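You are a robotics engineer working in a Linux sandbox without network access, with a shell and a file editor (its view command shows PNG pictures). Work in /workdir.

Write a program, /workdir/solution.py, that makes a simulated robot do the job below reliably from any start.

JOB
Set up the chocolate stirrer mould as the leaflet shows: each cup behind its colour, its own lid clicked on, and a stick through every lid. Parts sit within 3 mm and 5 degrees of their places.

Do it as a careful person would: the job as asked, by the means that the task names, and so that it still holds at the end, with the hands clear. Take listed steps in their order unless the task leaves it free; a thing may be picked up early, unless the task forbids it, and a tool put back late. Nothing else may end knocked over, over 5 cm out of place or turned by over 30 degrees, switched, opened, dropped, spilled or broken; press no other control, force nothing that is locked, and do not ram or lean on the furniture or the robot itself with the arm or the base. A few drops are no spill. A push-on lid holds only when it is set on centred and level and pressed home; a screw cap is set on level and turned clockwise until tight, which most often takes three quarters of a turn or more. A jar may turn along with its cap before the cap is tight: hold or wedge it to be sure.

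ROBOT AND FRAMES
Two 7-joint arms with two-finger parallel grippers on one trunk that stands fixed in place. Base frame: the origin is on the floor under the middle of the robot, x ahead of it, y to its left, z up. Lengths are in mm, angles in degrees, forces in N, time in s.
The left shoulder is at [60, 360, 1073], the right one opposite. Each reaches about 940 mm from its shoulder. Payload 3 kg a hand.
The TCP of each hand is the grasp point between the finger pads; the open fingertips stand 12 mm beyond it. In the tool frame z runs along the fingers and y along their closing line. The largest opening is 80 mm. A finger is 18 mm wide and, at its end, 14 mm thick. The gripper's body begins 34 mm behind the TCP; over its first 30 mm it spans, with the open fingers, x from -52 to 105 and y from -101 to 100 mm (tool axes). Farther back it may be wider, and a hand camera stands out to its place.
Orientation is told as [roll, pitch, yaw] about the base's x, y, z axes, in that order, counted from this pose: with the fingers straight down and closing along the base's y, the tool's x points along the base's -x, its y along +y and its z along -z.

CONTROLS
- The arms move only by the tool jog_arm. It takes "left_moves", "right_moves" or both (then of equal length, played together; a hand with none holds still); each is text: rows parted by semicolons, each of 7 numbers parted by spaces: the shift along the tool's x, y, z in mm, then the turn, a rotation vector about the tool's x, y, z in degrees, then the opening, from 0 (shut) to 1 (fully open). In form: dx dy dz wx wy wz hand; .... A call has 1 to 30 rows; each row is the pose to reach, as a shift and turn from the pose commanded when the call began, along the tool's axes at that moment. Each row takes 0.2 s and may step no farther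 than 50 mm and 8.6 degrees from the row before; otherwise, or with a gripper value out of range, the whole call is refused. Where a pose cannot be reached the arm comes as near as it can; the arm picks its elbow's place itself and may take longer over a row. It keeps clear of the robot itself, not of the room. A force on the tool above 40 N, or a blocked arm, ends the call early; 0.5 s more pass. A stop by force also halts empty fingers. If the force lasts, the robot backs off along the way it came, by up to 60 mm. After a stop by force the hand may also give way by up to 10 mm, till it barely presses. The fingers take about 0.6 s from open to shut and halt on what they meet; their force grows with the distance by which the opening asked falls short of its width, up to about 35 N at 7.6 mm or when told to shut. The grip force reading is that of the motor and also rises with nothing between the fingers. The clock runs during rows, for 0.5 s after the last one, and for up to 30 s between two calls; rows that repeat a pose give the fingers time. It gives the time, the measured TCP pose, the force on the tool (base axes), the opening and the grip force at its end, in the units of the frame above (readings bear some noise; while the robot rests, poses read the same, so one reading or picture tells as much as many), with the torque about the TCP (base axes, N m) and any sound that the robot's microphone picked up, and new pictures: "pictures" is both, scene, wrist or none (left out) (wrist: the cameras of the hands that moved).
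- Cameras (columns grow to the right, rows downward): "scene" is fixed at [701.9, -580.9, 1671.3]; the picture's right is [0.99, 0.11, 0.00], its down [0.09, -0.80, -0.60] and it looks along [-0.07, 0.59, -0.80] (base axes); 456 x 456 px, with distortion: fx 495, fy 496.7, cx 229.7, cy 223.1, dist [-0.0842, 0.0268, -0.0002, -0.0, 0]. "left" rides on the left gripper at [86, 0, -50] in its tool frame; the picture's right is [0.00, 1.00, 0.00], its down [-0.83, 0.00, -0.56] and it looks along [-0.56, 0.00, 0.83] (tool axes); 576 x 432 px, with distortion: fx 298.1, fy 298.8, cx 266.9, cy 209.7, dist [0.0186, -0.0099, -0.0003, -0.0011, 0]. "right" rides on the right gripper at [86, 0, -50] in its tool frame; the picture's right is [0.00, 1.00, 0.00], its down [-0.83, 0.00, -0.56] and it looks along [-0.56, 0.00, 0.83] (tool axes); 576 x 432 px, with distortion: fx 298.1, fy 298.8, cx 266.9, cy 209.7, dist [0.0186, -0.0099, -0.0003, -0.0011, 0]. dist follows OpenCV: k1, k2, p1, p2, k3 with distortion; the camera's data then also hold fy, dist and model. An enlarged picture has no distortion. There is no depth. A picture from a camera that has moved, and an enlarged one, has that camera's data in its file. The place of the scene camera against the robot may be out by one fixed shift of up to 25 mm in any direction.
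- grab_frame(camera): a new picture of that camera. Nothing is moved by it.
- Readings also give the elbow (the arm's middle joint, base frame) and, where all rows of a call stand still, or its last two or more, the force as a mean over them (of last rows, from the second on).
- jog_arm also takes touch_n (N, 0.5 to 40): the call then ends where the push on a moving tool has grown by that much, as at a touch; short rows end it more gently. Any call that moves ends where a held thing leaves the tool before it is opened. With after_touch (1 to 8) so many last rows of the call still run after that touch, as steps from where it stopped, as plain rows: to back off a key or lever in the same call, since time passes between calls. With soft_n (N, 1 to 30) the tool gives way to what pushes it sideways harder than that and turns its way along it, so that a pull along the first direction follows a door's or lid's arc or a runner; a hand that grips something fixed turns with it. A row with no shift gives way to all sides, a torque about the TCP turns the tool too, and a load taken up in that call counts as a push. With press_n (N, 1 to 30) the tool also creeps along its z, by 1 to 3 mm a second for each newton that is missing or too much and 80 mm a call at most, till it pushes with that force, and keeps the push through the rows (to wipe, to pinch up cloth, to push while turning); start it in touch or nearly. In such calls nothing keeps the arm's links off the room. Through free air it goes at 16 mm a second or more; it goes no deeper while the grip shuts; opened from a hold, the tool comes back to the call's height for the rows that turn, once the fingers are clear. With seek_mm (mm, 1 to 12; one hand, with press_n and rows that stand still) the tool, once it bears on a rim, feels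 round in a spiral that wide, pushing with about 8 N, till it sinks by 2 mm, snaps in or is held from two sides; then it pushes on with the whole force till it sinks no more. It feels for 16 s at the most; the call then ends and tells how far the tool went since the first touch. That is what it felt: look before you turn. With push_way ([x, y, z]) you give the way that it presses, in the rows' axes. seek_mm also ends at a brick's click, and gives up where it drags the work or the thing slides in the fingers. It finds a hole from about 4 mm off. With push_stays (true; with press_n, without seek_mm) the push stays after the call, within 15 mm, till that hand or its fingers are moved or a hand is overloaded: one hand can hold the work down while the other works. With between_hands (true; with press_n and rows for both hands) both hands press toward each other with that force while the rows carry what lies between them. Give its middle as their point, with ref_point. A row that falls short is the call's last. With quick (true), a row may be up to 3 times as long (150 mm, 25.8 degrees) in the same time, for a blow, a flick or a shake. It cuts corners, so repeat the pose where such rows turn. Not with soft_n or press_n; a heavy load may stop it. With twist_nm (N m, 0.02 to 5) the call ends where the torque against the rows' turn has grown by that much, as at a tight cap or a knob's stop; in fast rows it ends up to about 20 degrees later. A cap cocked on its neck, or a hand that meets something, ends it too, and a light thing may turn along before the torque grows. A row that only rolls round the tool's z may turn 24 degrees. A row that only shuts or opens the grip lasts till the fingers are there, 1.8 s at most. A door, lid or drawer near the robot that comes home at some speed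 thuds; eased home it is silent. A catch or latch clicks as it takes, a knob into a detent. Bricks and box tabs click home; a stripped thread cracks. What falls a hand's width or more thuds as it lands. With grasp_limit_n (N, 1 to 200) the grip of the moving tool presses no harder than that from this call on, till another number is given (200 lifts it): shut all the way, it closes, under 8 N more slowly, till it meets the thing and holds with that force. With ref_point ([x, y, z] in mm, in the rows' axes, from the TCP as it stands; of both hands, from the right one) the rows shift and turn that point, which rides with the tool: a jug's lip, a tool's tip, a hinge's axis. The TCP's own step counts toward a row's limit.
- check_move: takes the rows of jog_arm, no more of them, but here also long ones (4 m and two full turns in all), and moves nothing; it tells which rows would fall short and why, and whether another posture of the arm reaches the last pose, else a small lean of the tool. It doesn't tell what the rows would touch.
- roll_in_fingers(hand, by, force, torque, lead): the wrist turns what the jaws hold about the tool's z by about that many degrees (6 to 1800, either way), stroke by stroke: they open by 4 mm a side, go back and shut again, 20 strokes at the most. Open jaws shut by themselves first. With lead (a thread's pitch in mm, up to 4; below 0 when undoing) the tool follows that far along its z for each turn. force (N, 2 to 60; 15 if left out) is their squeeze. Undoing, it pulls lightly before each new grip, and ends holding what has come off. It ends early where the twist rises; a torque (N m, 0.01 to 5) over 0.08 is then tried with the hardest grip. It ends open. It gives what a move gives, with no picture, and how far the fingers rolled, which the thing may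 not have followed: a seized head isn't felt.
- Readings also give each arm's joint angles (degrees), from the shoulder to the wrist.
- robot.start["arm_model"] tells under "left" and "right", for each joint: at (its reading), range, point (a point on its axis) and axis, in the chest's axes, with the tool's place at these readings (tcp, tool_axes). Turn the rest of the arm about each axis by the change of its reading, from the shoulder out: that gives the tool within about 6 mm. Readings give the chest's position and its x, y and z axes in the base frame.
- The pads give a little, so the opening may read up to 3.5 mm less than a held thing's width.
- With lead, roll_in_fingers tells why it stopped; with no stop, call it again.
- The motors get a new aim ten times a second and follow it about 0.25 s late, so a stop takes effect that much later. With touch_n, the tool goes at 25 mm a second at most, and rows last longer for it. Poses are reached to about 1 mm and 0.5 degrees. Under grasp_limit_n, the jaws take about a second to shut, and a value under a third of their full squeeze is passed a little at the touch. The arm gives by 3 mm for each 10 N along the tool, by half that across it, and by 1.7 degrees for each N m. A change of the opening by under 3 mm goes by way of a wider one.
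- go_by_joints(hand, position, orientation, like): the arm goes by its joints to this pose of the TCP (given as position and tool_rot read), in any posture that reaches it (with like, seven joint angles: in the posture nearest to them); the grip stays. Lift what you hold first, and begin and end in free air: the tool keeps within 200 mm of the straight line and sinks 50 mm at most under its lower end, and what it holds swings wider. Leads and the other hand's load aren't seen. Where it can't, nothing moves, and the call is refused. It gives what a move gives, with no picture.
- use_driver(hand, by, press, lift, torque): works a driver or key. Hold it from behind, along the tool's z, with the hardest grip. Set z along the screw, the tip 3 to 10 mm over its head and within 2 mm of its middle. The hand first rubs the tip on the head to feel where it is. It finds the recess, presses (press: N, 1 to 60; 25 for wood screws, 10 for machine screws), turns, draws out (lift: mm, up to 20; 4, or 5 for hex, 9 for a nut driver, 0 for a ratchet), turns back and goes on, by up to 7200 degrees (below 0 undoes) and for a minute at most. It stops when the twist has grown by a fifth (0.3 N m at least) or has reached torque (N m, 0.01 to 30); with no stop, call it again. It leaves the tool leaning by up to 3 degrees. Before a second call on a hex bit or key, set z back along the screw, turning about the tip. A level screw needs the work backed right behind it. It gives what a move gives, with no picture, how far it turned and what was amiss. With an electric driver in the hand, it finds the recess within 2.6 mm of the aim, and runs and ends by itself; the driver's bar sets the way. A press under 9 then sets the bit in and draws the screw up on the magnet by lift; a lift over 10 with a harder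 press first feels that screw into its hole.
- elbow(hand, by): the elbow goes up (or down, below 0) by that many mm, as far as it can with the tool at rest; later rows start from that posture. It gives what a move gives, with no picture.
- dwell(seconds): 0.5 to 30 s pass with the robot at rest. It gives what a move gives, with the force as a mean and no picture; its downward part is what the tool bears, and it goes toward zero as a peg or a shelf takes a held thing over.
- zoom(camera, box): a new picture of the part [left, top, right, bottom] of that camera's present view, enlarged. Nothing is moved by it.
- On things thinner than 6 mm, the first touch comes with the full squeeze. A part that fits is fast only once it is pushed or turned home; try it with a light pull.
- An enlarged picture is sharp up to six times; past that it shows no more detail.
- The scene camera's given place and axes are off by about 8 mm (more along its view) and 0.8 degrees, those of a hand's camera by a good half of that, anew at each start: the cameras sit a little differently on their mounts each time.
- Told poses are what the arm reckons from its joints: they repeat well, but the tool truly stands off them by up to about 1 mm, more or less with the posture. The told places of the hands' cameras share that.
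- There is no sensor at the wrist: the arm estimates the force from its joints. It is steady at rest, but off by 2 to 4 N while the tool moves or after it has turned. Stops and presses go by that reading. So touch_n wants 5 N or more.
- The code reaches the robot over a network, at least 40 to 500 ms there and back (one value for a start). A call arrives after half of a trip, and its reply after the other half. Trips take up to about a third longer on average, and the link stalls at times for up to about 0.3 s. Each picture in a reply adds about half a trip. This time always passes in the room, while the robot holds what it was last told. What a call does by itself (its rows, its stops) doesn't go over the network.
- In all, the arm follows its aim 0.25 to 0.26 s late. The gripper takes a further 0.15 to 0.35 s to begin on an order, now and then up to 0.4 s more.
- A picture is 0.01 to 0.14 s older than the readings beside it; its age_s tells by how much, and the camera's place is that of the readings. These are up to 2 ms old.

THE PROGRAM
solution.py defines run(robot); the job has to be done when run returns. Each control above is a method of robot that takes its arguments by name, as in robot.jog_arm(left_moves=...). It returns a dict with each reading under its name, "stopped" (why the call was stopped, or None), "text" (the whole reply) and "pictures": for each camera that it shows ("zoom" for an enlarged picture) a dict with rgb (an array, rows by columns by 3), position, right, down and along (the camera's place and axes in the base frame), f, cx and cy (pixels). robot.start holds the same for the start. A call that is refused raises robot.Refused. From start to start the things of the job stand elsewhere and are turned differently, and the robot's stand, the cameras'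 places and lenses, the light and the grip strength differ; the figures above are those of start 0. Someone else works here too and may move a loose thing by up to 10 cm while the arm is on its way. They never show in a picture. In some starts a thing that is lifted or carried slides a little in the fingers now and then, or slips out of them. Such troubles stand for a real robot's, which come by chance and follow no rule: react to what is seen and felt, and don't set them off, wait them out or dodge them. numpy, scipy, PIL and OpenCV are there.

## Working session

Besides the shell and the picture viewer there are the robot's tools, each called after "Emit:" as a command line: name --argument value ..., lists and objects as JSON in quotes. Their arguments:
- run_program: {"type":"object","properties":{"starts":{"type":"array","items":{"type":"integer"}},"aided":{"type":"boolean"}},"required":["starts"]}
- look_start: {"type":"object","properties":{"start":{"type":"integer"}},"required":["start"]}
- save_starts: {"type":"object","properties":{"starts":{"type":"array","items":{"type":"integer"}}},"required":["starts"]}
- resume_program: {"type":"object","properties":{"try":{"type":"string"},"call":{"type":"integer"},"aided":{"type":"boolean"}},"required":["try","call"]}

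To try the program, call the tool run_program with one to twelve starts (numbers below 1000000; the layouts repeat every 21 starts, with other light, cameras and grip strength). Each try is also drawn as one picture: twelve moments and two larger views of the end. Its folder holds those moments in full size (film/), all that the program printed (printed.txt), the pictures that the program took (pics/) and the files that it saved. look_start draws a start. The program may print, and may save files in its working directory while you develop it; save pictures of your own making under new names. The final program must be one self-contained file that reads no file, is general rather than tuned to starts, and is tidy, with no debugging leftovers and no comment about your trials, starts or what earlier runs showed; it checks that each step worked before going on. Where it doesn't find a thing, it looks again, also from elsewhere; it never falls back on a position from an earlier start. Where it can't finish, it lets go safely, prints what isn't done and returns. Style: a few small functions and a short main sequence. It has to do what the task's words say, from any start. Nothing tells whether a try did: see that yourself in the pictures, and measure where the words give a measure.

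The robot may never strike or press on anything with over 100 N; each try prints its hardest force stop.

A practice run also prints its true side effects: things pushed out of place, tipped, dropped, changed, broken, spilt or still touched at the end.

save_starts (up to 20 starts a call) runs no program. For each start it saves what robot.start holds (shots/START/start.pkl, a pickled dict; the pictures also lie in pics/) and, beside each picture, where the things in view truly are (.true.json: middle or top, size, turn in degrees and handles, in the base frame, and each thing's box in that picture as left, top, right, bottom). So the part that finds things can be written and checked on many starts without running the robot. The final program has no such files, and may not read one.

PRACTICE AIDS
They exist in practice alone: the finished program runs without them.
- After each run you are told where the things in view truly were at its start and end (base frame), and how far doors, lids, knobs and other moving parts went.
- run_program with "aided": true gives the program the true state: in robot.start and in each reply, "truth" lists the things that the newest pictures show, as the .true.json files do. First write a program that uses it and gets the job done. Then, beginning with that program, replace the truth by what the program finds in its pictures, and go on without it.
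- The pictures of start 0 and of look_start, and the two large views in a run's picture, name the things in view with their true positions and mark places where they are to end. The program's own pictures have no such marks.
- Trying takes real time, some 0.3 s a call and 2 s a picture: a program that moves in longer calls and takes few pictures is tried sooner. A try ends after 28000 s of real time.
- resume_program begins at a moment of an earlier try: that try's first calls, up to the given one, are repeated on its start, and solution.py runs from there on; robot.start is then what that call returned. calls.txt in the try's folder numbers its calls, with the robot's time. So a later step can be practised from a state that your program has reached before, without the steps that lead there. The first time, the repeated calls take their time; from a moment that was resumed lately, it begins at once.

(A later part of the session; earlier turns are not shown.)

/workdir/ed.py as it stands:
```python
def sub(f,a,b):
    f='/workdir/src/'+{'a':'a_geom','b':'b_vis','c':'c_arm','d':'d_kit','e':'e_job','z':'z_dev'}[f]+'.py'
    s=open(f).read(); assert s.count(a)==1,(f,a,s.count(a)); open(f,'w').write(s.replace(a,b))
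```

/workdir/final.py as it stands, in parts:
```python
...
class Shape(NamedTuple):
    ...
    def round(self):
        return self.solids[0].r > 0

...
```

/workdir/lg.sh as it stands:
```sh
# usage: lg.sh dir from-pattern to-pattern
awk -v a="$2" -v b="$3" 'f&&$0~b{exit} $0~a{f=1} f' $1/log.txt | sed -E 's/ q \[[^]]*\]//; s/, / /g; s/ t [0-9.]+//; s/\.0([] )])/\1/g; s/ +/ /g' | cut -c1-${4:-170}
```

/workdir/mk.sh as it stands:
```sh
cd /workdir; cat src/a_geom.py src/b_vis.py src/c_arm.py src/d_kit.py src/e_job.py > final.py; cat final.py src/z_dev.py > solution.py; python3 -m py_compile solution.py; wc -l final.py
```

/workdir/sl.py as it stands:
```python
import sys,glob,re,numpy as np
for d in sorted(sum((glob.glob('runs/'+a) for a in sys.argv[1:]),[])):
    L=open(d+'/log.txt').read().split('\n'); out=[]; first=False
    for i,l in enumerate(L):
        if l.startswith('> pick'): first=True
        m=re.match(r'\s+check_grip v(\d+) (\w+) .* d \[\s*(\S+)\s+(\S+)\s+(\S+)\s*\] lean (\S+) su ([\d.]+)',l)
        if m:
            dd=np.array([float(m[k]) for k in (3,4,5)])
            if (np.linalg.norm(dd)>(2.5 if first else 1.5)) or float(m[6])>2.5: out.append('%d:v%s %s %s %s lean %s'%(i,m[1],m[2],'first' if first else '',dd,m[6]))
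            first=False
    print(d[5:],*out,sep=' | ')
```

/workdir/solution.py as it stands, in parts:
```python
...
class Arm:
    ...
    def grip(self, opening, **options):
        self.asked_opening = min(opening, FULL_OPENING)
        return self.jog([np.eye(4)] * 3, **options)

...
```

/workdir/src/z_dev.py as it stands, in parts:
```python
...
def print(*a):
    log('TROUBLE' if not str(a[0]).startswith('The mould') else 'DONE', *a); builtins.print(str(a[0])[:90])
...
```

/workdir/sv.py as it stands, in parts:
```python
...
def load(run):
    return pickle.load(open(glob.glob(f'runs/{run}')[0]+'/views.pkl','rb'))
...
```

Emit:
run_program --starts '[21,22,23,24,25,26,27,28,29,30,38,39]' --aided true

```text
start 21: the program ran to its end; ended at 668 s after 531 calls; force stops 0; side effects: none; picture: runs/018_start21/film.png
truly, at the start (base frame, mm): mould stand middle [764.0, -36.0, 878.0], turned -39.0 degrees; four-hole plate middle [688.0, -90.0, 855.0], turned -45.0 degrees; brown mould cup middle [594.0, -127.0, 869.0], turned -37.0 degrees; wooden stirrer stick middle [596.0, 115.0, 901.0], turned -54.0 degrees; cream mould cup middle [502.0, 25.0, 869.0], turned -70.0 degrees; wooden stirrer stick middle [624.0, 76.0, 901.0], turned -54.0 degrees; orange mould cup middle [657.0, -174.0, 869.0], turned -32.0 degrees; wooden stirrer stick middle [560.0, 89.0, 901.0], turned -54.0 degrees; green mould cup middle [558.0, -61.0, 869.0], turned -38.0 degrees; wooden stirrer stick middle [589.0, 50.0, 901.0], turned -54.0 degrees; brown mould lid middle [823.0, -250.0, 857.0], turned -61.0 degrees; cream mould lid middle [931.0, -148.0, 857.0], turned -54.0 degrees; orange mould lid middle [715.0, -221.0, 857.0], turned -61.0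 degrees; green mould lid middle [751.0, -281.0, 857.0], turned -6.0 degrees; stick block middle [592.0, 82.0, 864.0], turned -54.0 degrees; leaflet middle [838.0, 112.0, 983.0], turned -45.0 degrees
truly, at the end (base frame, mm): mould stand middle [764.0, -36.0, 878.0], turned -39.0 degrees; four-hole plate middle [765.0, -36.0, 895.0], turned -39.0 degrees; brown mould cup middle [710.0, 10.0, 889.0], turned -73.0 degrees; wooden stirrer stick middle [822.0, -81.0, 919.0], turned -78.0 degrees; cream mould cup middle [748.0, -21.0, 889.0], turned -119.0 degrees; wooden stirrer stick middle [748.0, -21.0, 919.0], turned -63.0 degrees; orange mould cup middle [785.0, -50.0, 889.0], turned -54.0 degrees; wooden stirrer stick middle [785.0, -50.0, 919.0], turned -72.0 degrees; green mould cup middle [821.0, -81.0, 889.0], turned -62.0 degrees; wooden stirrer stick middle [710.0, 10.0, 919.0], turned -60.0 degrees; brown mould lid middle [710.0, 10.0, 910.0], turned -79.0 degrees; cream mould lid middle [748.0, -21.0, 910.0], turned -74.0 degrees; orange mould lid middle [785.0, -50.0, 910.0], turned -77.0 degrees; green mould lid middle [821.0, -81.0, 910.0], turned 0.0 degrees; stick block middle [592.0, 82.0, 864.0], turned -54.0 degrees; leaflet middle [838.0, 112.0, 983.0], turned -45.0 degrees
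The mould is set up.

start 22: the program ran to its end; ended at 640 s after 508 calls; force stops 0; side effects: none; picture: runs/018_start22/film.png
truly, at the start (base frame, mm): mould stand middle [725.0, -6.0, 878.0], turned -45.0 degrees; four-hole plate middle [653.0, -54.0, 855.0], turned -45.0 degrees; brown mould cup middle [557.0, -94.0, 869.0], turned 75.0 degrees; wooden stirrer stick middle [581.0, 156.0, 901.0], turned -40.0 degrees; cream mould cup middle [488.0, 84.0, 869.0], turned -32.0 degrees; wooden stirrer stick middle [618.0, 125.0, 901.0], turned -40.0 degrees; orange mould cup middle [616.0, -148.0, 869.0], turned -165.0 degrees; wooden stirrer stick middle [552.0, 123.0, 901.0], turned -40.0 degrees; green mould cup middle [471.0, 8.0, 869.0], turned -41.0 degrees; wooden stirrer stick middle [589.0, 92.0, 901.0], turned -40.0 degrees; brown mould lid middle [790.0, -178.0, 857.0], turned -22.0 degrees; cream mould lid middle [867.0, -156.0, 857.0], turned -51.0 degrees; orange mould lid middle [681.0, -184.0, 857.0], turned -11.0 degrees; green mould lid middle [760.0, -250.0, 857.0], turned 97.0 degrees; leaflet middle [812.0, 140.0, 983.0], turned -44.0 degrees; stick block middle [585.0, 124.0, 864.0], turned -40.0 degrees
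truly, at the end (base frame, mm): mould stand middle [725.0, -6.0, 878.0], turned -45.0 degrees; four-hole plate middle [725.0, -5.0, 895.0], turned -45.0 degrees; brown mould cup middle [675.0, 47.0, 889.0], turned 29.0 degrees; wooden stirrer stick middle [776.0, -56.0, 919.0], turned -58.0 degrees; cream mould cup middle [709.0, 12.0, 889.0], turned -89.0 degrees; wooden stirrer stick middle [710.0, 12.0, 919.0], turned -52.0 degrees; orange mould cup middle [742.0, -22.0, 889.0], turned 155.0 degrees; wooden stirrer stick middle [743.0, -21.0, 919.0], turned -58.0 degrees; green mould cup middle [776.0, -56.0, 889.0], turned -84.0 degrees; wooden stirrer stick middle [675.0, 47.0, 919.0], turned -49.0 degrees; brown mould lid middle [675.0, 47.0, 910.0], turned -59.0 degrees; cream mould lid middle [709.0, 12.0, 910.0], turned -65.0 degrees; orange mould lid middle [742.0, -22.0, 910.0], turned -46.0 degrees; green mould lid middle [776.0, -56.0, 910.0], turned 92.0 degrees; leaflet middle [812.0, 140.0, 983.0], turned -44.0 degrees; stick block middle [585.0, 124.0, 864.0], turned -40.0 degrees
The mould is set up.

start 23: the program ran to its end; ended at 414 s after 326 calls; force stops 0; side effects: none; picture: runs/018_start23/film.png
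truly, at the start (base frame, mm): mould stand middle [680.0, -19.0, 878.0], turned -39.0 degrees; four-hole plate middle [617.0, -90.0, 855.0], turned -45.0 degrees; brown mould cup middle [533.0, -106.0, 869.0], turned -37.0 degrees; wooden stirrer stick middle [493.0, 130.0, 901.0], turned -44.0 degrees; cream mould cup middle [441.0, 41.0, 869.0], turned -53.0 degrees; wooden stirrer stick middle [528.0, 96.0, 901.0], turned -44.0 degrees; orange mould cup middle [593.0, -165.0, 869.0], turned 152.0 degrees; wooden stirrer stick middle [463.0, 98.0, 901.0], turned -44.0 degrees; green mould cup middle [437.0, -50.0, 869.0], turned -45.0 degrees; wooden stirrer stick middle [498.0, 65.0, 901.0], turned -44.0 degrees; brown mould lid middle [747.0, -227.0, 857.0], turned -50.0 degrees; cream mould lid middle [830.0, -200.0, 857.0], turned -36.0 degrees; orange mould lid middle [632.0, -233.0, 857.0], turned -47.0 degrees; green mould lid middle [685.0, -292.0, 857.0], turned -137.0 degrees; stick block middle [495.0, 97.0, 864.0], turned -44.0 degrees; leaflet middle [805.0, 85.0, 983.0], turned -44.0 degrees
truly, at the end (base frame, mm): mould stand middle [680.0, -19.0, 878.0], turned -39.0 degrees; four-hole plate middle [681.0, -19.0, 895.0], turned -39.0 degrees; brown mould cup middle [533.0, -106.0, 869.0], turned -37.0 degrees; wooden stirrer stick middle [493.0, 130.0, 901.0], turned -44.0 degrees; cream mould cup middle [470.0, -2.0, 869.0], turned -102.0 degrees; wooden stirrer stick middle [528.0, 96.0, 901.0], turned -44.0 degrees; orange mould cup middle [700.0, -35.0, 889.0], turned 122.0 degrees; wooden stirrer stick middle [463.0, 98.0, 901.0], turned -44.0 degrees; green mould cup middle [737.0, -64.0, 889.0], turned -74.0 degrees; wooden stirrer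 stick middle [498.0, 65.0, 901.0], turned -44.0 degrees; brown mould lid middle [747.0, -227.0, 857.0], turned -50.0 degrees; cream mould lid middle [830.0, -200.0, 857.0], turned -36.0 degrees; orange mould lid middle [632.0, -233.0, 857.0], turned -47.0 degrees; green mould lid middle [685.0, -292.0, 857.0], turned -137.0 degrees; leaflet middle [805.0, 85.0, 983.0], turned -44.0 degrees; stick block middle [495.0, 97.0, 864.0], turned -44.0 degrees
Setback: stopped in row 8 (right hand): the held thing left the tool; the commanded pose i
Setback: could not find the cream cup
Setback: could not find the cream cup
Setback: could not find the cream cup
Setback: could not find the cream cup
Setback: could not find the cream cup
Giving up: a step failed again and again
Not in place: cream cup, brown cup, green lid, orange lid, cream lid, brown lid, stick for

start 24: the program ran to its end; ended at 846 s after 526 calls; force stops 0; side effects: none; picture: runs/018_start24/film.png
truly, at the start (base frame, mm): mould stand middle [757.0, 43.0, 878.0], turned -49.0 degrees; four-hole plate middle [688.0, -19.0, 855.0], turned -45.0 degrees; brown mould cup middle [579.0, -57.0, 869.0], turned -46.0 degrees; wooden stirrer stick middle [608.0, 205.0, 901.0], turned -34.0 degrees; cream mould cup middle [467.0, 63.0, 869.0], turned -42.0 degrees; wooden stirrer stick middle [648.0, 178.0, 901.0], turned -34.0 degrees; orange mould cup middle [665.0, -96.0, 869.0], turned -111.0 degrees; wooden stirrer stick middle [584.0, 168.0, 901.0], turned -34.0 degrees; green mould cup middle [550.0, 122.0, 869.0], turned -33.0 degrees; wooden stirrer stick middle [624.0, 142.0, 901.0], turned -34.0 degrees; brown mould lid middle [899.0, -142.0, 857.0], turned -42.0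 degrees; cream mould lid middle [812.0, -131.0, 857.0], turned -83.0 degrees; orange mould lid middle [733.0, -156.0, 857.0], turned -39.0 degrees; green mould lid middle [777.0, -225.0, 857.0], turned -30.0 degrees; stick block middle [616.0, 173.0, 864.0], turned -34.0 degrees; leaflet middle [882.0, 145.0, 983.0], turned -46.0 degrees
truly, at the end (base frame, mm): mould stand middle [757.0, 43.0, 878.0], turned -49.0 degrees; four-hole plate middle [758.0, 43.0, 895.0], turned -49.0 degrees; brown mould cup middle [711.0, 99.0, 889.0], turned -94.0 degrees; wooden stirrer stick middle [805.0, -10.0, 919.0], turned -56.0 degrees; cream mould cup middle [743.0, 61.0, 889.0], turned -106.0 degrees; wooden stirrer stick middle [743.0, 61.0, 919.0], turned -44.0 degrees; orange mould cup middle [774.0, 26.0, 889.0], turned -154.0 degrees; wooden stirrer stick middle [774.0, 26.0, 919.0], turned -48.0 degrees; green mould cup middle [805.0, -11.0, 889.0], turned -86.0 degrees; wooden stirrer stick middle [711.0, 99.0, 919.0], turned -40.0 degrees; brown mould lid middle [711.0, 99.0, 910.0], turned -84.0 degrees; cream mould lid middle [743.0, 61.0, 910.0], turned -120.0 degrees; orange mould lid middle [774.0, 26.0, 910.0], turned -82.0 degrees; green mould lid middle [805.0, -11.0, 910.0], turned -48.0 degrees; stick block middle [615.0, 174.0, 864.0], turned -34.0 degrees; leaflet middle [882.0, 145.0, 983.0], turned -46.0 degrees
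The mould is set up.

start 25: the program ran to its end; ended at 632 s after 499 calls; force stops 0; side effects: none; picture: runs/018_start25/film.png
truly, at the start (base frame, mm): mould stand middle [707.0, 12.0, 878.0], turned -48.0 degrees; four-hole plate middle [653.0, -55.0, 855.0], turned -45.0 degrees; brown mould cup middle [560.0, -83.0, 869.0], turned -62.0 degrees; wooden stirrer stick middle [561.0, 159.0, 901.0], turned -51.0 degrees; cream mould cup middle [490.0, 71.0, 869.0], turned -19.0 degrees; wooden stirrer stick middle [591.0, 121.0, 901.0], turned -51.0 degrees; orange mould cup middle [599.0, -143.0, 869.0], turned -53.0 degrees; wooden stirrer stick middle [527.0, 131.0, 901.0], turned -51.0 degrees; green mould cup middle [511.0, -6.0, 869.0], turned -38.0 degrees; wooden stirrer stick middle [557.0, 94.0, 901.0], turned -51.0 degrees; brown mould lid middle [793.0, -214.0, 857.0], turned -47.0 degrees; cream mould lid middle [835.0, -131.0, 857.0], turned -33.0 degrees; orange mould lid middle [670.0, -155.0, 857.0], turned -43.0 degrees; green mould lid middle [698.0, -219.0, 857.0], turned -16.0 degrees; stick block middle [559.0, 126.0, 864.0], turned -51.0 degrees; leaflet middle [833.0, 115.0, 983.0], turned -46.0 degrees
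truly, at the end (base frame, mm): mould stand middle [707.0, 12.0, 878.0], turned -48.0 degrees; four-hole plate middle [708.0, 12.0, 895.0], turned -48.0 degrees; brown mould cup middle [660.0, 66.0, 889.0], turned -110.0 degrees; wooden stirrer stick middle [757.0, -42.0, 919.0], turned -74.0 degrees; cream mould cup middle [692.0, 30.0, 889.0], turned -83.0 degrees; wooden stirrer stick middle [693.0, 30.0, 919.0], turned -61.0 degrees; orange mould cup middle [725.0, -6.0, 889.0], turned -93.0 degrees; wooden stirrer stick middle [725.0, -5.0, 919.0], turned -72.0 degrees; green mould cup middle [756.0, -42.0, 889.0], turned -79.0 degrees; wooden stirrer stick middle [661.0, 66.0, 919.0], turned -57.0 degrees; brown mould lid middle [660.0, 66.0, 910.0], turned -78.0 degrees; cream mould lid middle [692.0, 30.0, 910.0], turned -43.0 degrees; orange mould lid middle [725.0, -6.0, 910.0], turned -81.0 degrees; green mould lid middle [756.0, -42.0, 910.0], turned -25.0 degrees; leaflet middle [833.0, 115.0, 983.0], turned -46.0 degrees; stick block middle [559.0, 126.0, 864.0], turned -51.0 degrees
The mould is set up.

start 26: the program ran to its end; ended at 721 s after 577 calls; force stops 0; side effects: none; picture: runs/018_start26/film.png
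truly, at the start (base frame, mm): mould stand middle [766.0, -21.0, 878.0], turned -43.0 degrees; four-hole plate middle [689.0, -78.0, 855.0], turned 141.0 degrees; brown mould cup middle [606.0, -107.0, 869.0], turned -49.0 degrees; wooden stirrer stick middle [607.0, 140.0, 901.0], turned -44.0 degrees; cream mould cup middle [567.0, 43.0, 869.0], turned 140.0 degrees; wooden stirrer stick middle [642.0, 107.0, 901.0], turned -44.0 degrees; orange mould cup middle [650.0, -180.0, 869.0], turned -44.0 degrees; wooden stirrer stick middle [577.0, 109.0, 901.0], turned -44.0 degrees; green mould cup middle [502.0, 20.0, 869.0], turned -55.0 degrees; wooden stirrer stick middle [611.0, 75.0, 901.0], turned -44.0 degrees; brown mould lid middle [842.0, -225.0, 857.0], turned -43.0 degrees; cream mould lid middle [901.0, -132.0, 857.0], turned -44.0 degrees; orange mould lid middle [719.0, -230.0, 857.0], turned 129.0 degrees; green mould lid middle [775.0, -301.0, 857.0], turned -84.0 degrees; stick block middle [609.0, 108.0, 864.0], turned -44.0 degrees; leaflet middle [871.0, 93.0, 983.0], turned -45.0 degrees
truly, at the end (base frame, mm): mould stand middle [766.0, -21.0, 878.0], turned -43.0 degrees; four-hole plate middle [766.0, -22.0, 895.0], turned 137.0 degrees; brown mould cup middle [713.0, 28.0, 889.0], turned -86.0 degrees; wooden stirrer stick middle [820.0, -70.0, 919.0], turned -67.0 degrees; cream mould cup middle [749.0, -5.0, 889.0], turned 91.0 degrees; wooden stirrer stick middle [749.0, -5.0, 919.0], turned -56.0 degrees; orange mould cup middle [784.0, -38.0, 889.0], turned -76.0 degrees; wooden stirrer stick middle [784.0, -38.0, 919.0], turned -64.0 degrees; green mould cup middle [819.0, -71.0, 889.0], turned -96.0 degrees; wooden stirrer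 stick middle [714.0, 28.0, 919.0], turned -53.0 degrees; brown mould lid middle [713.0, 28.0, 910.0], turned -69.0 degrees; cream mould lid middle [749.0, -5.0, 910.0], turned -68.0 degrees; orange mould lid middle [784.0, -38.0, 910.0], turned 103.0 degrees; green mould lid middle [819.0, -71.0, 910.0], turned -82.0 degrees; stick block middle [609.0, 108.0, 864.0], turned -44.0 degrees; leaflet middle [871.0, 93.0, 983.0], turned -45.0 degrees
The mould is set up.

start 27: the program ran to its end; ended at 321 s after 315 calls; force stops 0; side effects: sm cup2 on the floor; picture: runs/018_start27/film.png
truly, at the start (base frame, mm): mould stand middle [681.0, -16.0, 878.0], turned -40.0 degrees; four-hole plate middle [639.0, -99.0, 855.0], turned -44.0 degrees; brown mould cup middle [523.0, -139.0, 869.0], turned -42.0 degrees; wooden stirrer stick middle [512.0, 110.0, 901.0], turned -70.0 degrees; cream mould cup middle [412.0, 40.0, 869.0], turned -45.0 degrees; wooden stirrer stick middle [528.0, 64.0, 901.0], turned -70.0 degrees; orange mould cup middle [576.0, -177.0, 869.0], turned -39.0 degrees; wooden stirrer stick middle [470.0, 95.0, 901.0], turned -70.0 degrees; green mould cup middle [482.0, -91.0, 869.0], turned -53.0 degrees; wooden stirrer stick middle [487.0, 50.0, 901.0], turned -70.0 degrees; brown mould lid middle [763.0, -232.0, 857.0], turned -55.0 degrees; cream mould lid middle [832.0, -142.0, 857.0], turned -13.0 degrees; orange mould lid middle [653.0, -234.0, 857.0], turned 44.0 degrees; green mould lid middle [695.0, -282.0, 857.0], turned -46.0 degrees; leaflet middle [792.0, 94.0, 983.0], turned -45.0 degrees; stick block middle [499.0, 80.0, 864.0], turned -70.0 degrees
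truly, at the end (base frame, mm): mould stand middle [681.0, -16.0, 878.0], turned -40.0 degrees; four-hole plate middle [680.0, -16.0, 895.0], turned -40.0 degrees; brown mould cup middle [523.0, -139.0, 869.0], turned -42.0 degrees; wooden stirrer stick middle [512.0, 110.0, 901.0], turned -70.0 degrees; cream mould cup middle [412.0, 40.0, 869.0], turned -45.0 degrees; wooden stirrer stick middle [528.0, 64.0, 901.0], turned -70.0 degrees; wooden stirrer stick middle [470.0, 95.0, 901.0], turned -70.0 degrees; green mould cup middle [735.0, -62.0, 889.0], turned -48.0 degrees; wooden stirrer stick middle [487.0, 50.0, 901.0], turned -70.0 degrees; brown mould lid middle [763.0, -232.0, 857.0], turned -55.0 degrees; cream mould lid middle [832.0, -142.0, 857.0], turned -13.0 degrees; orange mould lid middle [653.0, -234.0, 857.0], turned 44.0 degrees; green mould lid middle [695.0, -282.0, 857.0], turned -46.0 degrees; leaflet middle [792.0, 94.0, 983.0], turned -45.0 degrees; stick block middle [499.0, 80.0, 864.0], turned -70.0 degrees
Setback: stopped in row 11 (right hand): the held thing left the tool; the commanded pose 
Setback: could not find the orange cup
Setback: could not find the orange cup
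Setback: could not find the orange cup
Setback: could not find the orange cup
Setback: could not find the orange cup
Giving up: a step failed again and again
Not in place: orange cup, cream cup, brown cup, green lid, orange lid, cream lid, brown li

start 28: the program ran to its end; ended at 678 s after 550 calls; force stops 0; side effects: none; picture: runs/018_start28/film.png
truly, at the start (base frame, mm): mould stand middle [753.0, -5.0, 878.0], turned -47.0 degrees; four-hole plate middle [666.0, -46.0, 855.0], turned -43.0 degrees; brown mould cup middle [583.0, -77.0, 869.0], turned -44.0 degrees; wooden stirrer stick middle [601.0, 171.0, 901.0], turned -61.0 degrees; cream mould cup middle [467.0, 34.0, 869.0], turned -107.0 degrees; wooden stirrer stick middle [624.0, 129.0, 901.0], turned -61.0 degrees; orange mould cup middle [640.0, -126.0, 869.0], turned -48.0 degrees; wooden stirrer stick middle [562.0, 149.0, 901.0], turned -61.0 degrees; green mould cup middle [523.0, -18.0, 869.0], turned -29.0 degrees; wooden stirrer stick middle [586.0, 107.0, 901.0], turned -61.0 degrees; brown mould lid middle [793.0, -180.0, 857.0], turned -51.0 degrees; cream mould lid middle [899.0, -123.0, 857.0], turned -38.0 degrees; orange mould lid middle [686.0, -174.0, 857.0], turned -49.0 degrees; green mould lid middle [745.0, -272.0, 857.0], turned 168.0 degrees; stick block middle [593.0, 139.0, 864.0], turned -61.0 degrees; leaflet middle [816.0, 148.0, 983.0], turned -46.0 degrees
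truly, at the end (base frame, mm): mould stand middle [753.0, -5.0, 878.0], turned -47.0 degrees; four-hole plate middle [754.0, -5.0, 895.0], turned -46.0 degrees; brown mould cup middle [705.0, 48.0, 889.0], turned -91.0 degrees; wooden stirrer stick middle [805.0, -57.0, 919.0], turned -82.0 degrees; cream mould cup middle [738.0, 12.0, 889.0], turned -169.0 degrees; wooden stirrer stick middle [739.0, 12.0, 919.0], turned -73.0 degrees; orange mould cup middle [771.0, -21.0, 889.0], turned -89.0 degrees; wooden stirrer stick middle [772.0, -21.0, 919.0], turned -76.0 degrees; green mould cup middle [804.0, -57.0, 889.0], turned -73.0 degrees; wooden stirrer stick middle [706.0, 49.0, 919.0], turned -70.0 degrees; brown mould lid middle [705.0, 48.0, 910.0], turned -84.0 degrees; cream mould lid middle [738.0, 12.0, 910.0], turned -61.0 degrees; orange mould lid middle [771.0, -21.0, 910.0], turned -84.0 degrees; green mould lid middle [804.0, -57.0, 910.0], turned 166.0 degrees; leaflet middle [816.0, 148.0, 983.0], turned -46.0 degrees; stick block middle [593.0, 139.0, 864.0], turned -61.0 degrees
The mould is set up.

start 29: the program ran to its end; ended at 680 s after 533 calls; force stops 0; side effects: none; picture: runs/018_start29/film.png
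truly, at the start (base frame, mm): mould stand middle [763.0, 17.0, 878.0], turned -48.0 degrees; four-hole plate middle [688.0, -19.0, 855.0], turned -45.0 degrees; brown mould cup middle [609.0, -41.0, 869.0], turned 140.0 degrees; wooden stirrer stick middle [586.0, 196.0, 901.0], turned -42.0 degrees; cream mould cup middle [521.0, 112.0, 869.0], turned -42.0 degrees; wooden stirrer stick middle [622.0, 164.0, 901.0], turned -42.0 degrees; orange mould cup middle [662.0, -117.0, 869.0], turned -55.0 degrees; wooden stirrer stick middle [557.0, 163.0, 901.0], turned -42.0 degrees; green mould cup middle [556.0, 4.0, 869.0], turned -172.0 degrees; wooden stirrer stick middle [593.0, 131.0, 901.0], turned -42.0 degrees; brown mould lid middle [847.0, -178.0, 857.0], turned -37.0 degrees; cream mould lid middle [912.0, -121.0, 857.0], turned -48.0 degrees; orange mould lid middle [722.0, -169.0, 857.0], turned 102.0 degrees; green mould lid middle [777.0, -228.0, 857.0], turned -109.0 degrees; stick block middle [589.0, 163.0, 864.0], turned -42.0 degrees; leaflet middle [841.0, 158.0, 983.0], turned -43.0 degrees
truly, at the end (base frame, mm): mould stand middle [763.0, 17.0, 878.0], turned -48.0 degrees; four-hole plate middle [763.0, 17.0, 895.0], turned -48.0 degrees; brown mould cup middle [715.0, 71.0, 889.0], turned 94.0 degrees; wooden stirrer stick middle [812.0, -37.0, 919.0], turned -63.0 degrees; cream mould cup middle [747.0, 35.0, 889.0], turned -104.0 degrees; wooden stirrer stick middle [747.0, 35.0, 919.0], turned -54.0 degrees; orange mould cup middle [779.0, 0.0, 889.0], turned -95.0 degrees; wooden stirrer stick middle [779.0, 0.0, 919.0], turned -59.0 degrees; green mould cup middle [812.0, -37.0, 889.0], turned 151.0 degrees; wooden stirrer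 stick middle [715.0, 71.0, 919.0], turned -51.0 degrees; brown mould lid middle [715.0, 71.0, 910.0], turned -74.0 degrees; cream mould lid middle [747.0, 35.0, 910.0], turned -59.0 degrees; orange mould lid middle [779.0, 0.0, 910.0], turned 65.0 degrees; green mould lid middle [812.0, -37.0, 910.0], turned -115.0 degrees; leaflet middle [841.0, 158.0, 983.0], turned -43.0 degrees; stick block middle [588.0, 164.0, 864.0], turned -41.0 degrees
The mould is set up.

start 30: the program ran to its end; ended at 769 s after 520 calls; force stops 0; side effects: none; picture: runs/018_start30/film.png
truly, at the start (base frame, mm): mould stand middle [733.0, -68.0, 878.0], turned -55.0 degrees; four-hole plate middle [653.0, -125.0, 855.0], turned -45.0 degrees; brown mould cup middle [563.0, -169.0, 869.0], turned -35.0 degrees; wooden stirrer stick middle [522.0, 36.0, 901.0], turned -37.0 degrees; cream mould cup middle [435.0, -36.0, 869.0], turned -64.0 degrees; wooden stirrer stick middle [561.0, 7.0, 901.0], turned -37.0 degrees; orange mould cup middle [607.0, -215.0, 869.0], turned -43.0 degrees; wooden stirrer stick middle [496.0, 1.0, 901.0], turned -37.0 degrees; green mould cup middle [492.0, -83.0, 869.0], turned -59.0 degrees; wooden stirrer stick middle [534.0, -28.0, 901.0], turned -37.0 degrees; brown mould lid middle [814.0, -258.0, 857.0], turned 145.0 degrees; cream mould lid middle [890.0, -220.0, 857.0], turned -37.0 degrees; orange mould lid middle [652.0, -257.0, 857.0], turned -46.0 degrees; green mould lid middle [723.0, -284.0, 857.0], turned -154.0 degrees; stick block middle [528.0, 4.0, 864.0], turned -37.0 degrees; leaflet middle [836.0, 58.0, 983.0], turned -45.0 degrees
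truly, at the end (base frame, mm): mould stand middle [733.0, -68.0, 878.0], turned -55.0 degrees; four-hole plate middle [734.0, -68.0, 895.0], turned -55.0 degrees; brown mould cup middle [693.0, -9.0, 889.0], turned -81.0 degrees; wooden stirrer stick middle [777.0, -127.0, 919.0], turned -60.0 degrees; cream mould cup middle [722.0, -48.0, 889.0], turned -130.0 degrees; wooden stirrer stick middle [722.0, -48.0, 919.0], turned -47.0 degrees; orange mould cup middle [749.0, -88.0, 889.0], turned -86.0 degrees; wooden stirrer stick middle [749.0, -88.0, 919.0], turned -57.0 degrees; green mould cup middle [777.0, -127.0, 889.0], turned -102.0 degrees; wooden stirrer stick middle [693.0, -9.0, 919.0], turned -44.0 degrees; brown mould lid middle [693.0, -9.0, 910.0], turned 91.0 degrees; cream mould lid middle [722.0, -48.0, 910.0], turned -92.0 degrees; orange mould lid middle [749.0, -88.0, 910.0], turned -83.0 degrees; green mould lid middle [777.0, -127.0, 910.0], turned -164.0 degrees; stick block middle [528.0, 4.0, 864.0], turned -37.0 degrees; leaflet middle [836.0, 58.0, 983.0], turned -45.0 degrees
The mould is set up.

start 38: the program ran to its end; ended at 655 s after 533 calls; force stops 0; side effects: none; picture: runs/018_start38/film.png
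truly, at the start (base frame, mm): mould stand middle [773.0, 48.0, 878.0], turned -43.0 degrees; four-hole plate middle [675.0, 4.0, 855.0], turned -47.0 degrees; brown mould cup middle [600.0, -23.0, 869.0], turned -49.0 degrees; wooden stirrer stick middle [600.0, 222.0, 901.0], turned -49.0 degrees; cream mould cup middle [510.0, 83.0, 869.0], turned -71.0 degrees; wooden stirrer stick middle [632.0, 186.0, 901.0], turned -49.0 degrees; orange mould cup middle [647.0, -95.0, 869.0], turned -49.0 degrees; wooden stirrer stick middle [567.0, 193.0, 901.0], turned -49.0 degrees; green mould cup middle [546.0, 26.0, 869.0], turned -41.0 degrees; wooden stirrer stick middle [599.0, 157.0, 901.0], turned -49.0 degrees; brown mould lid middle [804.0, -160.0, 857.0], turned 130.0 degrees; cream mould lid middle [878.0, -104.0, 857.0], turned -162.0 degrees; orange mould lid middle [691.0, -167.0, 857.0], turned -126.0 degrees; green mould lid middle [758.0, -212.0, 857.0], turned -50.0 degrees; stick block middle [600.0, 189.0, 864.0], turned -49.0 degrees
truly, at the end (base frame, mm): mould stand middle [773.0, 48.0, 878.0], turned -43.0 degrees; four-hole plate middle [774.0, 49.0, 895.0], turned -43.0 degrees; brown mould cup middle [721.0, 98.0, 889.0], turned -93.0 degrees; wooden stirrer stick middle [827.0, 1.0, 919.0], turned -70.0 degrees; cream mould cup middle [757.0, 66.0, 889.0], turned -120.0 degrees; wooden stirrer stick middle [757.0, 66.0, 919.0], turned -60.0 degrees; orange mould cup middle [791.0, 33.0, 889.0], turned -110.0 degrees; wooden stirrer stick middle [791.0, 33.0, 919.0], turned -68.0 degrees; green mould cup middle [827.0, 0.0, 889.0], turned -99.0 degrees; wooden stirrer stick middle [721.0, 98.0, 919.0], turned -59.0 degrees; brown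 mould lid middle [721.0, 98.0, 910.0], turned 102.0 degrees; cream mould lid middle [757.0, 66.0, 910.0], turned 154.0 degrees; orange mould lid middle [791.0, 33.0, 910.0], turned -160.0 degrees; green mould lid middle [827.0, 0.0, 910.0], turned -55.0 degrees; stick block middle [600.0, 190.0, 864.0], turned -49.0 degrees; leaflet middle [871.0, 164.0, 983.0], turned -45.0 degrees
Setback: stopped in row 8 (right hand): the held thing left the tool; the commanded pose i
The mould is set up.

start 39: the program ran to its end; ended at 750 s after 526 calls; force stops 0; side effects: none; picture: runs/018_start39/film.png
truly, at the start (base frame, mm): mould stand middle [793.0, 77.0, 878.0], turned -50.0 degrees; four-hole plate middle [723.0, 16.0, 855.0], turned -45.0 degrees; brown mould cup middle [642.0, -13.0, 869.0], turned -57.0 degrees; wooden stirrer stick middle [596.0, 199.0, 901.0], turned -17.0 degrees; cream mould cup middle [530.0, 128.0, 869.0], turned -35.0 degrees; wooden stirrer stick middle [642.0, 185.0, 901.0], turned -17.0 degrees; orange mould cup middle [705.0, -71.0, 869.0], turned 89.0 degrees; wooden stirrer stick middle [583.0, 157.0, 901.0], turned -17.0 degrees; green mould cup middle [573.0, 69.0, 869.0], turned -41.0 degrees; wooden stirrer stick middle [629.0, 143.0, 901.0], turned -17.0 degrees; brown mould lid middle [821.0, -107.0, 857.0], turned -56.0 degrees; cream mould lid middle [916.0, -74.0, 857.0], turned -16.0 degrees; orange mould lid middle [744.0, -136.0, 857.0], turned 109.0 degrees; green mould lid middle [834.0, -189.0, 857.0], turned -43.0 degrees; stick block middle [612.0, 171.0, 864.0], turned -17.0 degrees
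truly, at the end (base frame, mm): mould stand middle [793.0, 77.0, 878.0], turned -50.0 degrees; four-hole plate middle [794.0, 77.0, 895.0], turned -50.0 degrees; brown mould cup middle [747.0, 133.0, 889.0], turned -99.0 degrees; wooden stirrer stick middle [841.0, 23.0, 919.0], turned -37.0 degrees; cream mould cup middle [779.0, 96.0, 889.0], turned -90.0 degrees; wooden stirrer stick middle [779.0, 96.0, 919.0], turned -29.0 degrees; orange mould cup middle [809.0, 60.0, 889.0], turned 56.0 degrees; wooden stirrer stick middle [809.0, 60.0, 919.0], turned -30.0 degrees; green mould cup middle [841.0, 23.0, 889.0], turned -76.0 degrees; wooden stirrer stick middle [747.0, 133.0, 919.0], turned -22.0 degrees; brown mould lid middle [747.0, 133.0, 910.0], turned -97.0 degrees; cream mould lid middle [779.0, 96.0, 910.0], turned -80.0 degrees; orange mould lid middle [809.0, 60.0, 910.0], turned 104.0 degrees; green mould lid middle [841.0, 23.0, 910.0], turned -53.0 degrees; stick block middle [612.0, 171.0, 864.0], turned -17.0 degrees
Setback: the brown lid is not where it was expected
The mould is set up.
```

```bash
cd /workdir && for s in 23 27 38; do echo == $s; n=$(grep -n "left the tool" runs/018_start$s/log.txt | head -1 | cut -d: -f1); sed -n "$((n-7)),$((n+8))p" runs/018_start$s/log.txt | sed -E 's/ q \[[^]]*\]//' | cut -c1-230; done; python3 sl.py '018*' | sed -E 's/\| [0-9]+:v[0-9]+ STICK[^|]*//g'
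```

```text
== 23
   #134 jog t 198.1 [442.1, 41.4, 896.7] [-0.1, 20.1, -134.9] F [0.6, -0.5, 1.4] op 39.5  
      TRUTH cream cup [(441.0, 41.0, 870.0, 0, 0)]
   #135 jog t 199.2 [442.1, 41.3, 906.4] [-0.1, 20.1, -134.9] F [0.4, 1.3, -0.8] op 39.5  
      TRUTH cream cup [(441.0, 41.0, 880.0, 0, 0)]
      TRUTH cream cup [(441.0, 41.0, 879.0, 0, 0)]
    check_grip v49 CUP [441.4  40.5 859.7] d [ 0.3 -0.3  0. ] lean 0.1 su 0.96/0.96 n1
> put plate cpu 36
   #138 jog t 203.5 [492.9, 30.7, 976.3] [-0.3, 19.9, -150.2] F [1.0, 0.9, 1.1] op 0.0  {'stopped': 'stopped in row 8 (right hand): the held thing left the tool; the commanded pose is now the'}
      TRUTH cream cup [(470.0, -2.0, 869.0, 0, 81)]
TROUBLE Setback: stopped in row 8 (right hand): the held thing left the tool; the commanded pose is now the measured one
> survey cpu 36
   #140 jog t 207.1 [453.8, 8.6, 1079.4] [-0.3, 19.9, -150.2] F [-0.1, 1.8, 0.2] op 0.0  
   #141 jog t 210.3 [619.9, -90.9, 1190.5] [-0.1, 33.8, -155.0] F [1.0, 0.9, -0.1] op 0.0  
    match v51 PLATE [680.9 -20.8 889.1] d [-0.8 -1.7 -1. ] lean 0.0 su 0.91/0.91 n2
    match v52 BLOCK [495.8  94.3 849.8] d [ 0.1 -0.2 -0.3] lean 0.0 su 1.00/1.00 n2
     colour brown 0.08 cream 0.47
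== 27
   #108 jog t 140.9 [576.6, -176.5, 896.1] [0.0, 20.5, -161.9] F [0.4, 0.6, 1.6] op 50.4  
   #110 jog t 143.7 [576.6, -176.4, 896.1] [0.0, 20.5, -161.9] F [0.6, 0.5, 1.8] op 39.9  
      TRUTH orange cup [(576.0, -177.0, 870.0, 0, 0)]
   #111 jog t 144.7 [576.9, -176.6, 905.8] [0.0, 20.4, -162.0] F [0.0, -0.3, 0.9] op 39.9  
      TRUTH orange cup [(576.0, -177.0, 879.0, 0, 0)]
    check_grip v42 CUP [ 575.8 -177.2  859.2] d [-0.4 -0.  -0.2] lean 0.0 su 0.93/0.93 n1
> put plate cpu 32
   #114 jog t 148.8 [655.5, -22.6, 966.2] [0.3, 20.1, 169.9] F [-0.8, -0.3, 1.5] op 0.0  {'stopped': 'stopped in row 11 (right hand): the held thing left the tool; the commanded pose is now th'}
      TRUTH orange cup [(495.0, -73.0, 869.0, 0, 81)]
TROUBLE Setback: stopped in row 11 (right hand): the held thing left the tool; the commanded pose is now the measured one
      TRUTH orange cup [(454.0, -195.0, 865.0, 0, 81)]
> survey cpu 33
   #116 jog t 152.3 [611.0, -15.0, 1080.0] [0.3, 20.1, 169.9] F [0.5, 1.2, 2.0] op 0.0  {'heard': 'thud, thud, thud'}
      TRUTH orange cup [(-442.0, -437.0, 19.0, 0, 81)]
   #117 jog t 155.1 [620.1, -89.9, 1190.1] [-0.2, 33.9, -155.2] F [0.7, 1.3, 1.4] op 0.0  
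      TRUTH orange cup [(-500.0, -443.0, 19.0, 0, 81)]
== 38
   #39 jog t 52.0 [674.6, 3.4, 865.4] [-0.4, 14.0, -137.2] F [1.0, 1.0, 1.3] op 28.1  
   #41 jog t 54.6 [675.0, 3.1, 865.6] [-0.3, 14.0, -137.2] F [0.0, 0.9, 2.1] op 16.7  
      TRUTH four-hole plate [(676.0, 4.0, 855.0, -47.0, 0)]
   #42 jog t 55.6 [674.7, 3.4, 875.6] [-0.3, 14.1, -137.2] F [1.1, -0.7, -0.9] op 16.7  
      TRUTH four-hole plate [(676.0, 5.0, 865.0, -47.0, 0)]
    check_grip v26 PLATE [676.2   4.7 859.7] d [1.  0.5 0.2] lean 0.2 su 0.92/0.92 n1
> put stand cpu 22
   #45 jog t 59.4 [740.7, 12.3, 974.0] [-0.5, 14.1, -132.7] F [0.8, 1.4, 0.8] op 0.0  {'stopped': 'stopped in row 8 (right hand): the held thing left the tool; the commanded pose is now the'}
      TRUTH four-hole plate [(722.0, 8.0, 855.0, -40.0, 0)]
TROUBLE Setback: stopped in row 8 (right hand): the held thing left the tool; the commanded pose is now the measured one
> survey cpu 22
   #47 jog t 62.7 [710.0, -21.1, 1079.8] [-0.5, 14.2, -132.7] F [1.1, 0.4, 0.5] op 0.0  
   #48 jog t 65.3 [620.3, -90.2, 1190.3] [-0.2, 33.8, -154.9] F [2.3, 0.9, -0.6] op 0.0  
    match v28 BLOCK [597.4 185.9 849.3] d [-0.2 -0.2 -0.7] lean 0.0 su 1.00/1.00 n2
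     colour green 0.10 cream 0.63
    match v29 CUP [544.3  23.  849.7] d [ 0.4 -0.8 -0.3] lean 1.1 su 0.94/0.93 n2
018_start21 | 375:v77 LID first [ 0.7 -0.7  1.2] lean 3.0 
018_start22 
018_start23
018_start24 
018_start25 
018_start26 
018_start27
018_start28 
018_start29 
018_start30 | 394:v79 LID  [-3.1 -0.  -4.3] lean 16.2 | 397:v80 LID  [-0.9  0.3 -0.3] lean 3.2 
018_start38 | 435:v100 LID  [ 0.3  0.6 -3.3] lean 1.1 
018_start39 | 199:v50 CUP  [-1.2  0.4 -3.5] lean 1.5 | 331:v71 LID  [ 0.9 -0.5 -1. ] lean 6.7 | 378:v77 LID first [2.7 2.4 0.7] lean 1.0 
```

View /workdir/runs/018_start23/film.png

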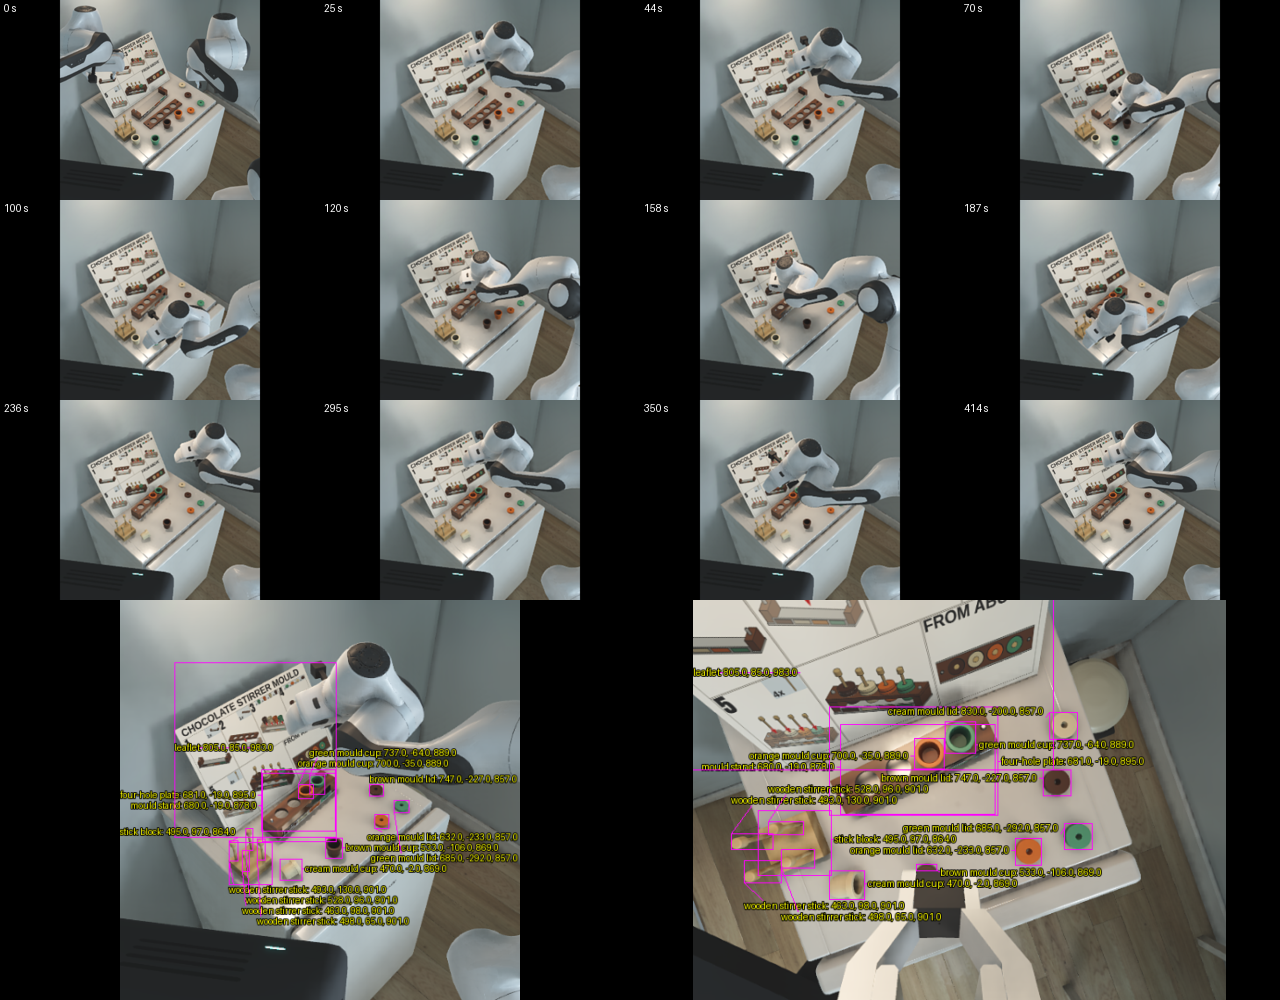

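```bash
cd /workdir && cat off.py; cat p4.py; python3 - <<'E'
import pickle,numpy as np
s=pickle.load(open('shots/0/start.pkl','rb'))
m=s['arm_model']['right']
for k in m: print(k,np.round(m[k],2).tolist())
E
grep -n "^ *13[5-9]" runs/018_start23/calls.txt | cut -c1-300
```

```text
import pickle,time,json,glob,sys
exec(''.join(open('src/%s.py'%n).read() for n in ('a_geom','b_vis','c_arm','d_kit','e_job')))
np.set_printoptions(precision=1,suppress=True,linewidth=220)
def things(n):
    T={};S={}
    for f in glob.glob(f'shots/{n}/pics/*.true.json'):
        for t in json.load(open(f))['things']:
            T[t['name']]=t
            if 'wooden' in t['name']: S[tuple(t['centre'])]=t
    return T,list(S.values())
def mk(n):
    class R: start=pickle.load(open(f'shots/{n}/start.pkl','rb'))
    kit=Kit(Arm(R,'right')); T,S=things(n)
    def P(t,z=850):
        y=t['yaw']; y=(y+45+90)%180-90-45
        return shift(*t['centre'][:2],z)@turn(z=y)
    kit.table.pose=shift(700,0,850)
    kit.stand.pose=P(T['mould stand']); kit.plate.pose=P(T['four-hole plate']); kit.block.pose=P(T['stick block'])
    kit.leaflet.pose=P(T['leaflet'])@shift(y=-96)@LEAFLET_SLOPE
    for c in kit.cups: c.pose=P(T[c.colour+' mould cup'])
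    for c in kit.lids: c.pose=P(T[c.colour+' mould lid'])
    for s,t in zip(kit.sticks,S): s.pose=P(t,856)
    order=[3,2,1,0]
    kit.cups, kit.lids, kit.sticks = ([parts[i] for i in order] for parts in (kit.cups, kit.lids, kit.sticks))
    for cup, x in zip(kit.cups, SEATS): cup.seat = shift(x, 0, -20)
    return kit
def ht(tool):
    return round((bearing(tool[:3,1])+90+180)%360-180), round(180-lean(tool))
from off import *
from multiprocessing import Pool
def f(n):
    kit=mk(n); out=['%2d'%n]; t0=time.process_time()
    assert kit.arm.posture(kit.stand.pose @ hand_pose((-40, -165, 120), 76, 42)) is not None
    for p in kit.parts:
        if p.pose is None: continue
        try:
            hold,re=plan_hold(kit,p); t=p.pose@hold; w=HANDLING[p.shape].width+10
            c,spin=best_spin(kit,p,p.place,hold,kit.others(p,p.base)); u=p.place@turn(z=spin)@hold
            out.append('%s%d/%d:%.0f>%d:%.0f'%('R' if re else '',*ht(t),kit.gaps(t,w,kit.others(p,kit.table)).min(),ht(u)[0],kit.gaps(u,w,kit.others(p,p.base)).min()))
        except Trouble as e: out.append('FAIL')
        p.seated=True
    return ' '.join(out)+' %.0fs'%(time.process_time()-t0)
with Pool(2) as p: print(*p.map(f,eval(sys.argv[1])),sep='\n')
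at [1.21, -19.78, 4.35, 121.07, 1.5, 78.62, 5.01]
range [[-164.0, 164.0], [-99.0, 99.0], [-164.0, 164.0], [6.0, 174.0], [-164.0, 164.0], [-33.0, 179.0], [-209.0, 119.0]]
point [[60.0, -360.0, 0.0], [60.0, -360.0, 0.0], [-46.9, -362.3, 297.3], [30.3, -354.4, 325.2], [421.4, -317.9, 330.6], [421.4, -317.9, 330.6], [509.1, -310.2, 223.6]]
axis [[0.0, 0.0, 1.0], [-0.02, 1.0, 0.0], [-0.34, -0.01, 0.94], [-0.09, 1.0, -0.03], [0.98, 0.09, -0.2], [-0.09, 1.0, -0.0], [0.0, 0.0, -1.0]]
135:135 199.2 s jog_arm
136:136 200.4 s dwell
137:137 200.7 s zoom
138:138 203.5 s jog_arm
139:139 204.7 s dwellTraceback (most recent call last):
  File "<stdin>", line 4, in <module>
    return _wrapfunc(a, 'round', decimals=decimals, out=out)
    return _wrapit(obj, method, *args, **kwds)
    result = getattr(arr, method)(*args, **kwds)
numpy._core._exceptions._UFuncOutputCastingError: Cannot cast ufunc 'multiply' output from dtype('float64') to dtype('bool') with casting rule 'same_kind'
```

```bash
cd /workdir && python3 - <<'E'
from ed import sub
sub('e','''    arm.grip(0)
    if abs(arm.opening + 1''','''    arm.grip(0, grasp_limit_n=GRIP_FORCE)
    if abs(arm.opening + 1''')
sub('e','''SPARE_OPENING = 10
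''','''SPARE_OPENING = 10
GRIP_FORCE = 12
''')
E
sh mk.sh; cat >> solution.py <<'E'

class Stop(Exception): pass
_fl = feel_load
def feel_load(kit):
    h = kit.held; _fl(kit)
    if h and not kit.held:
        kit.arm.robot.dwell(seconds=3); kit.arm.robot.grab_frame(camera='scene'); raise Stop()
E
```

```text
1042 final.py
```

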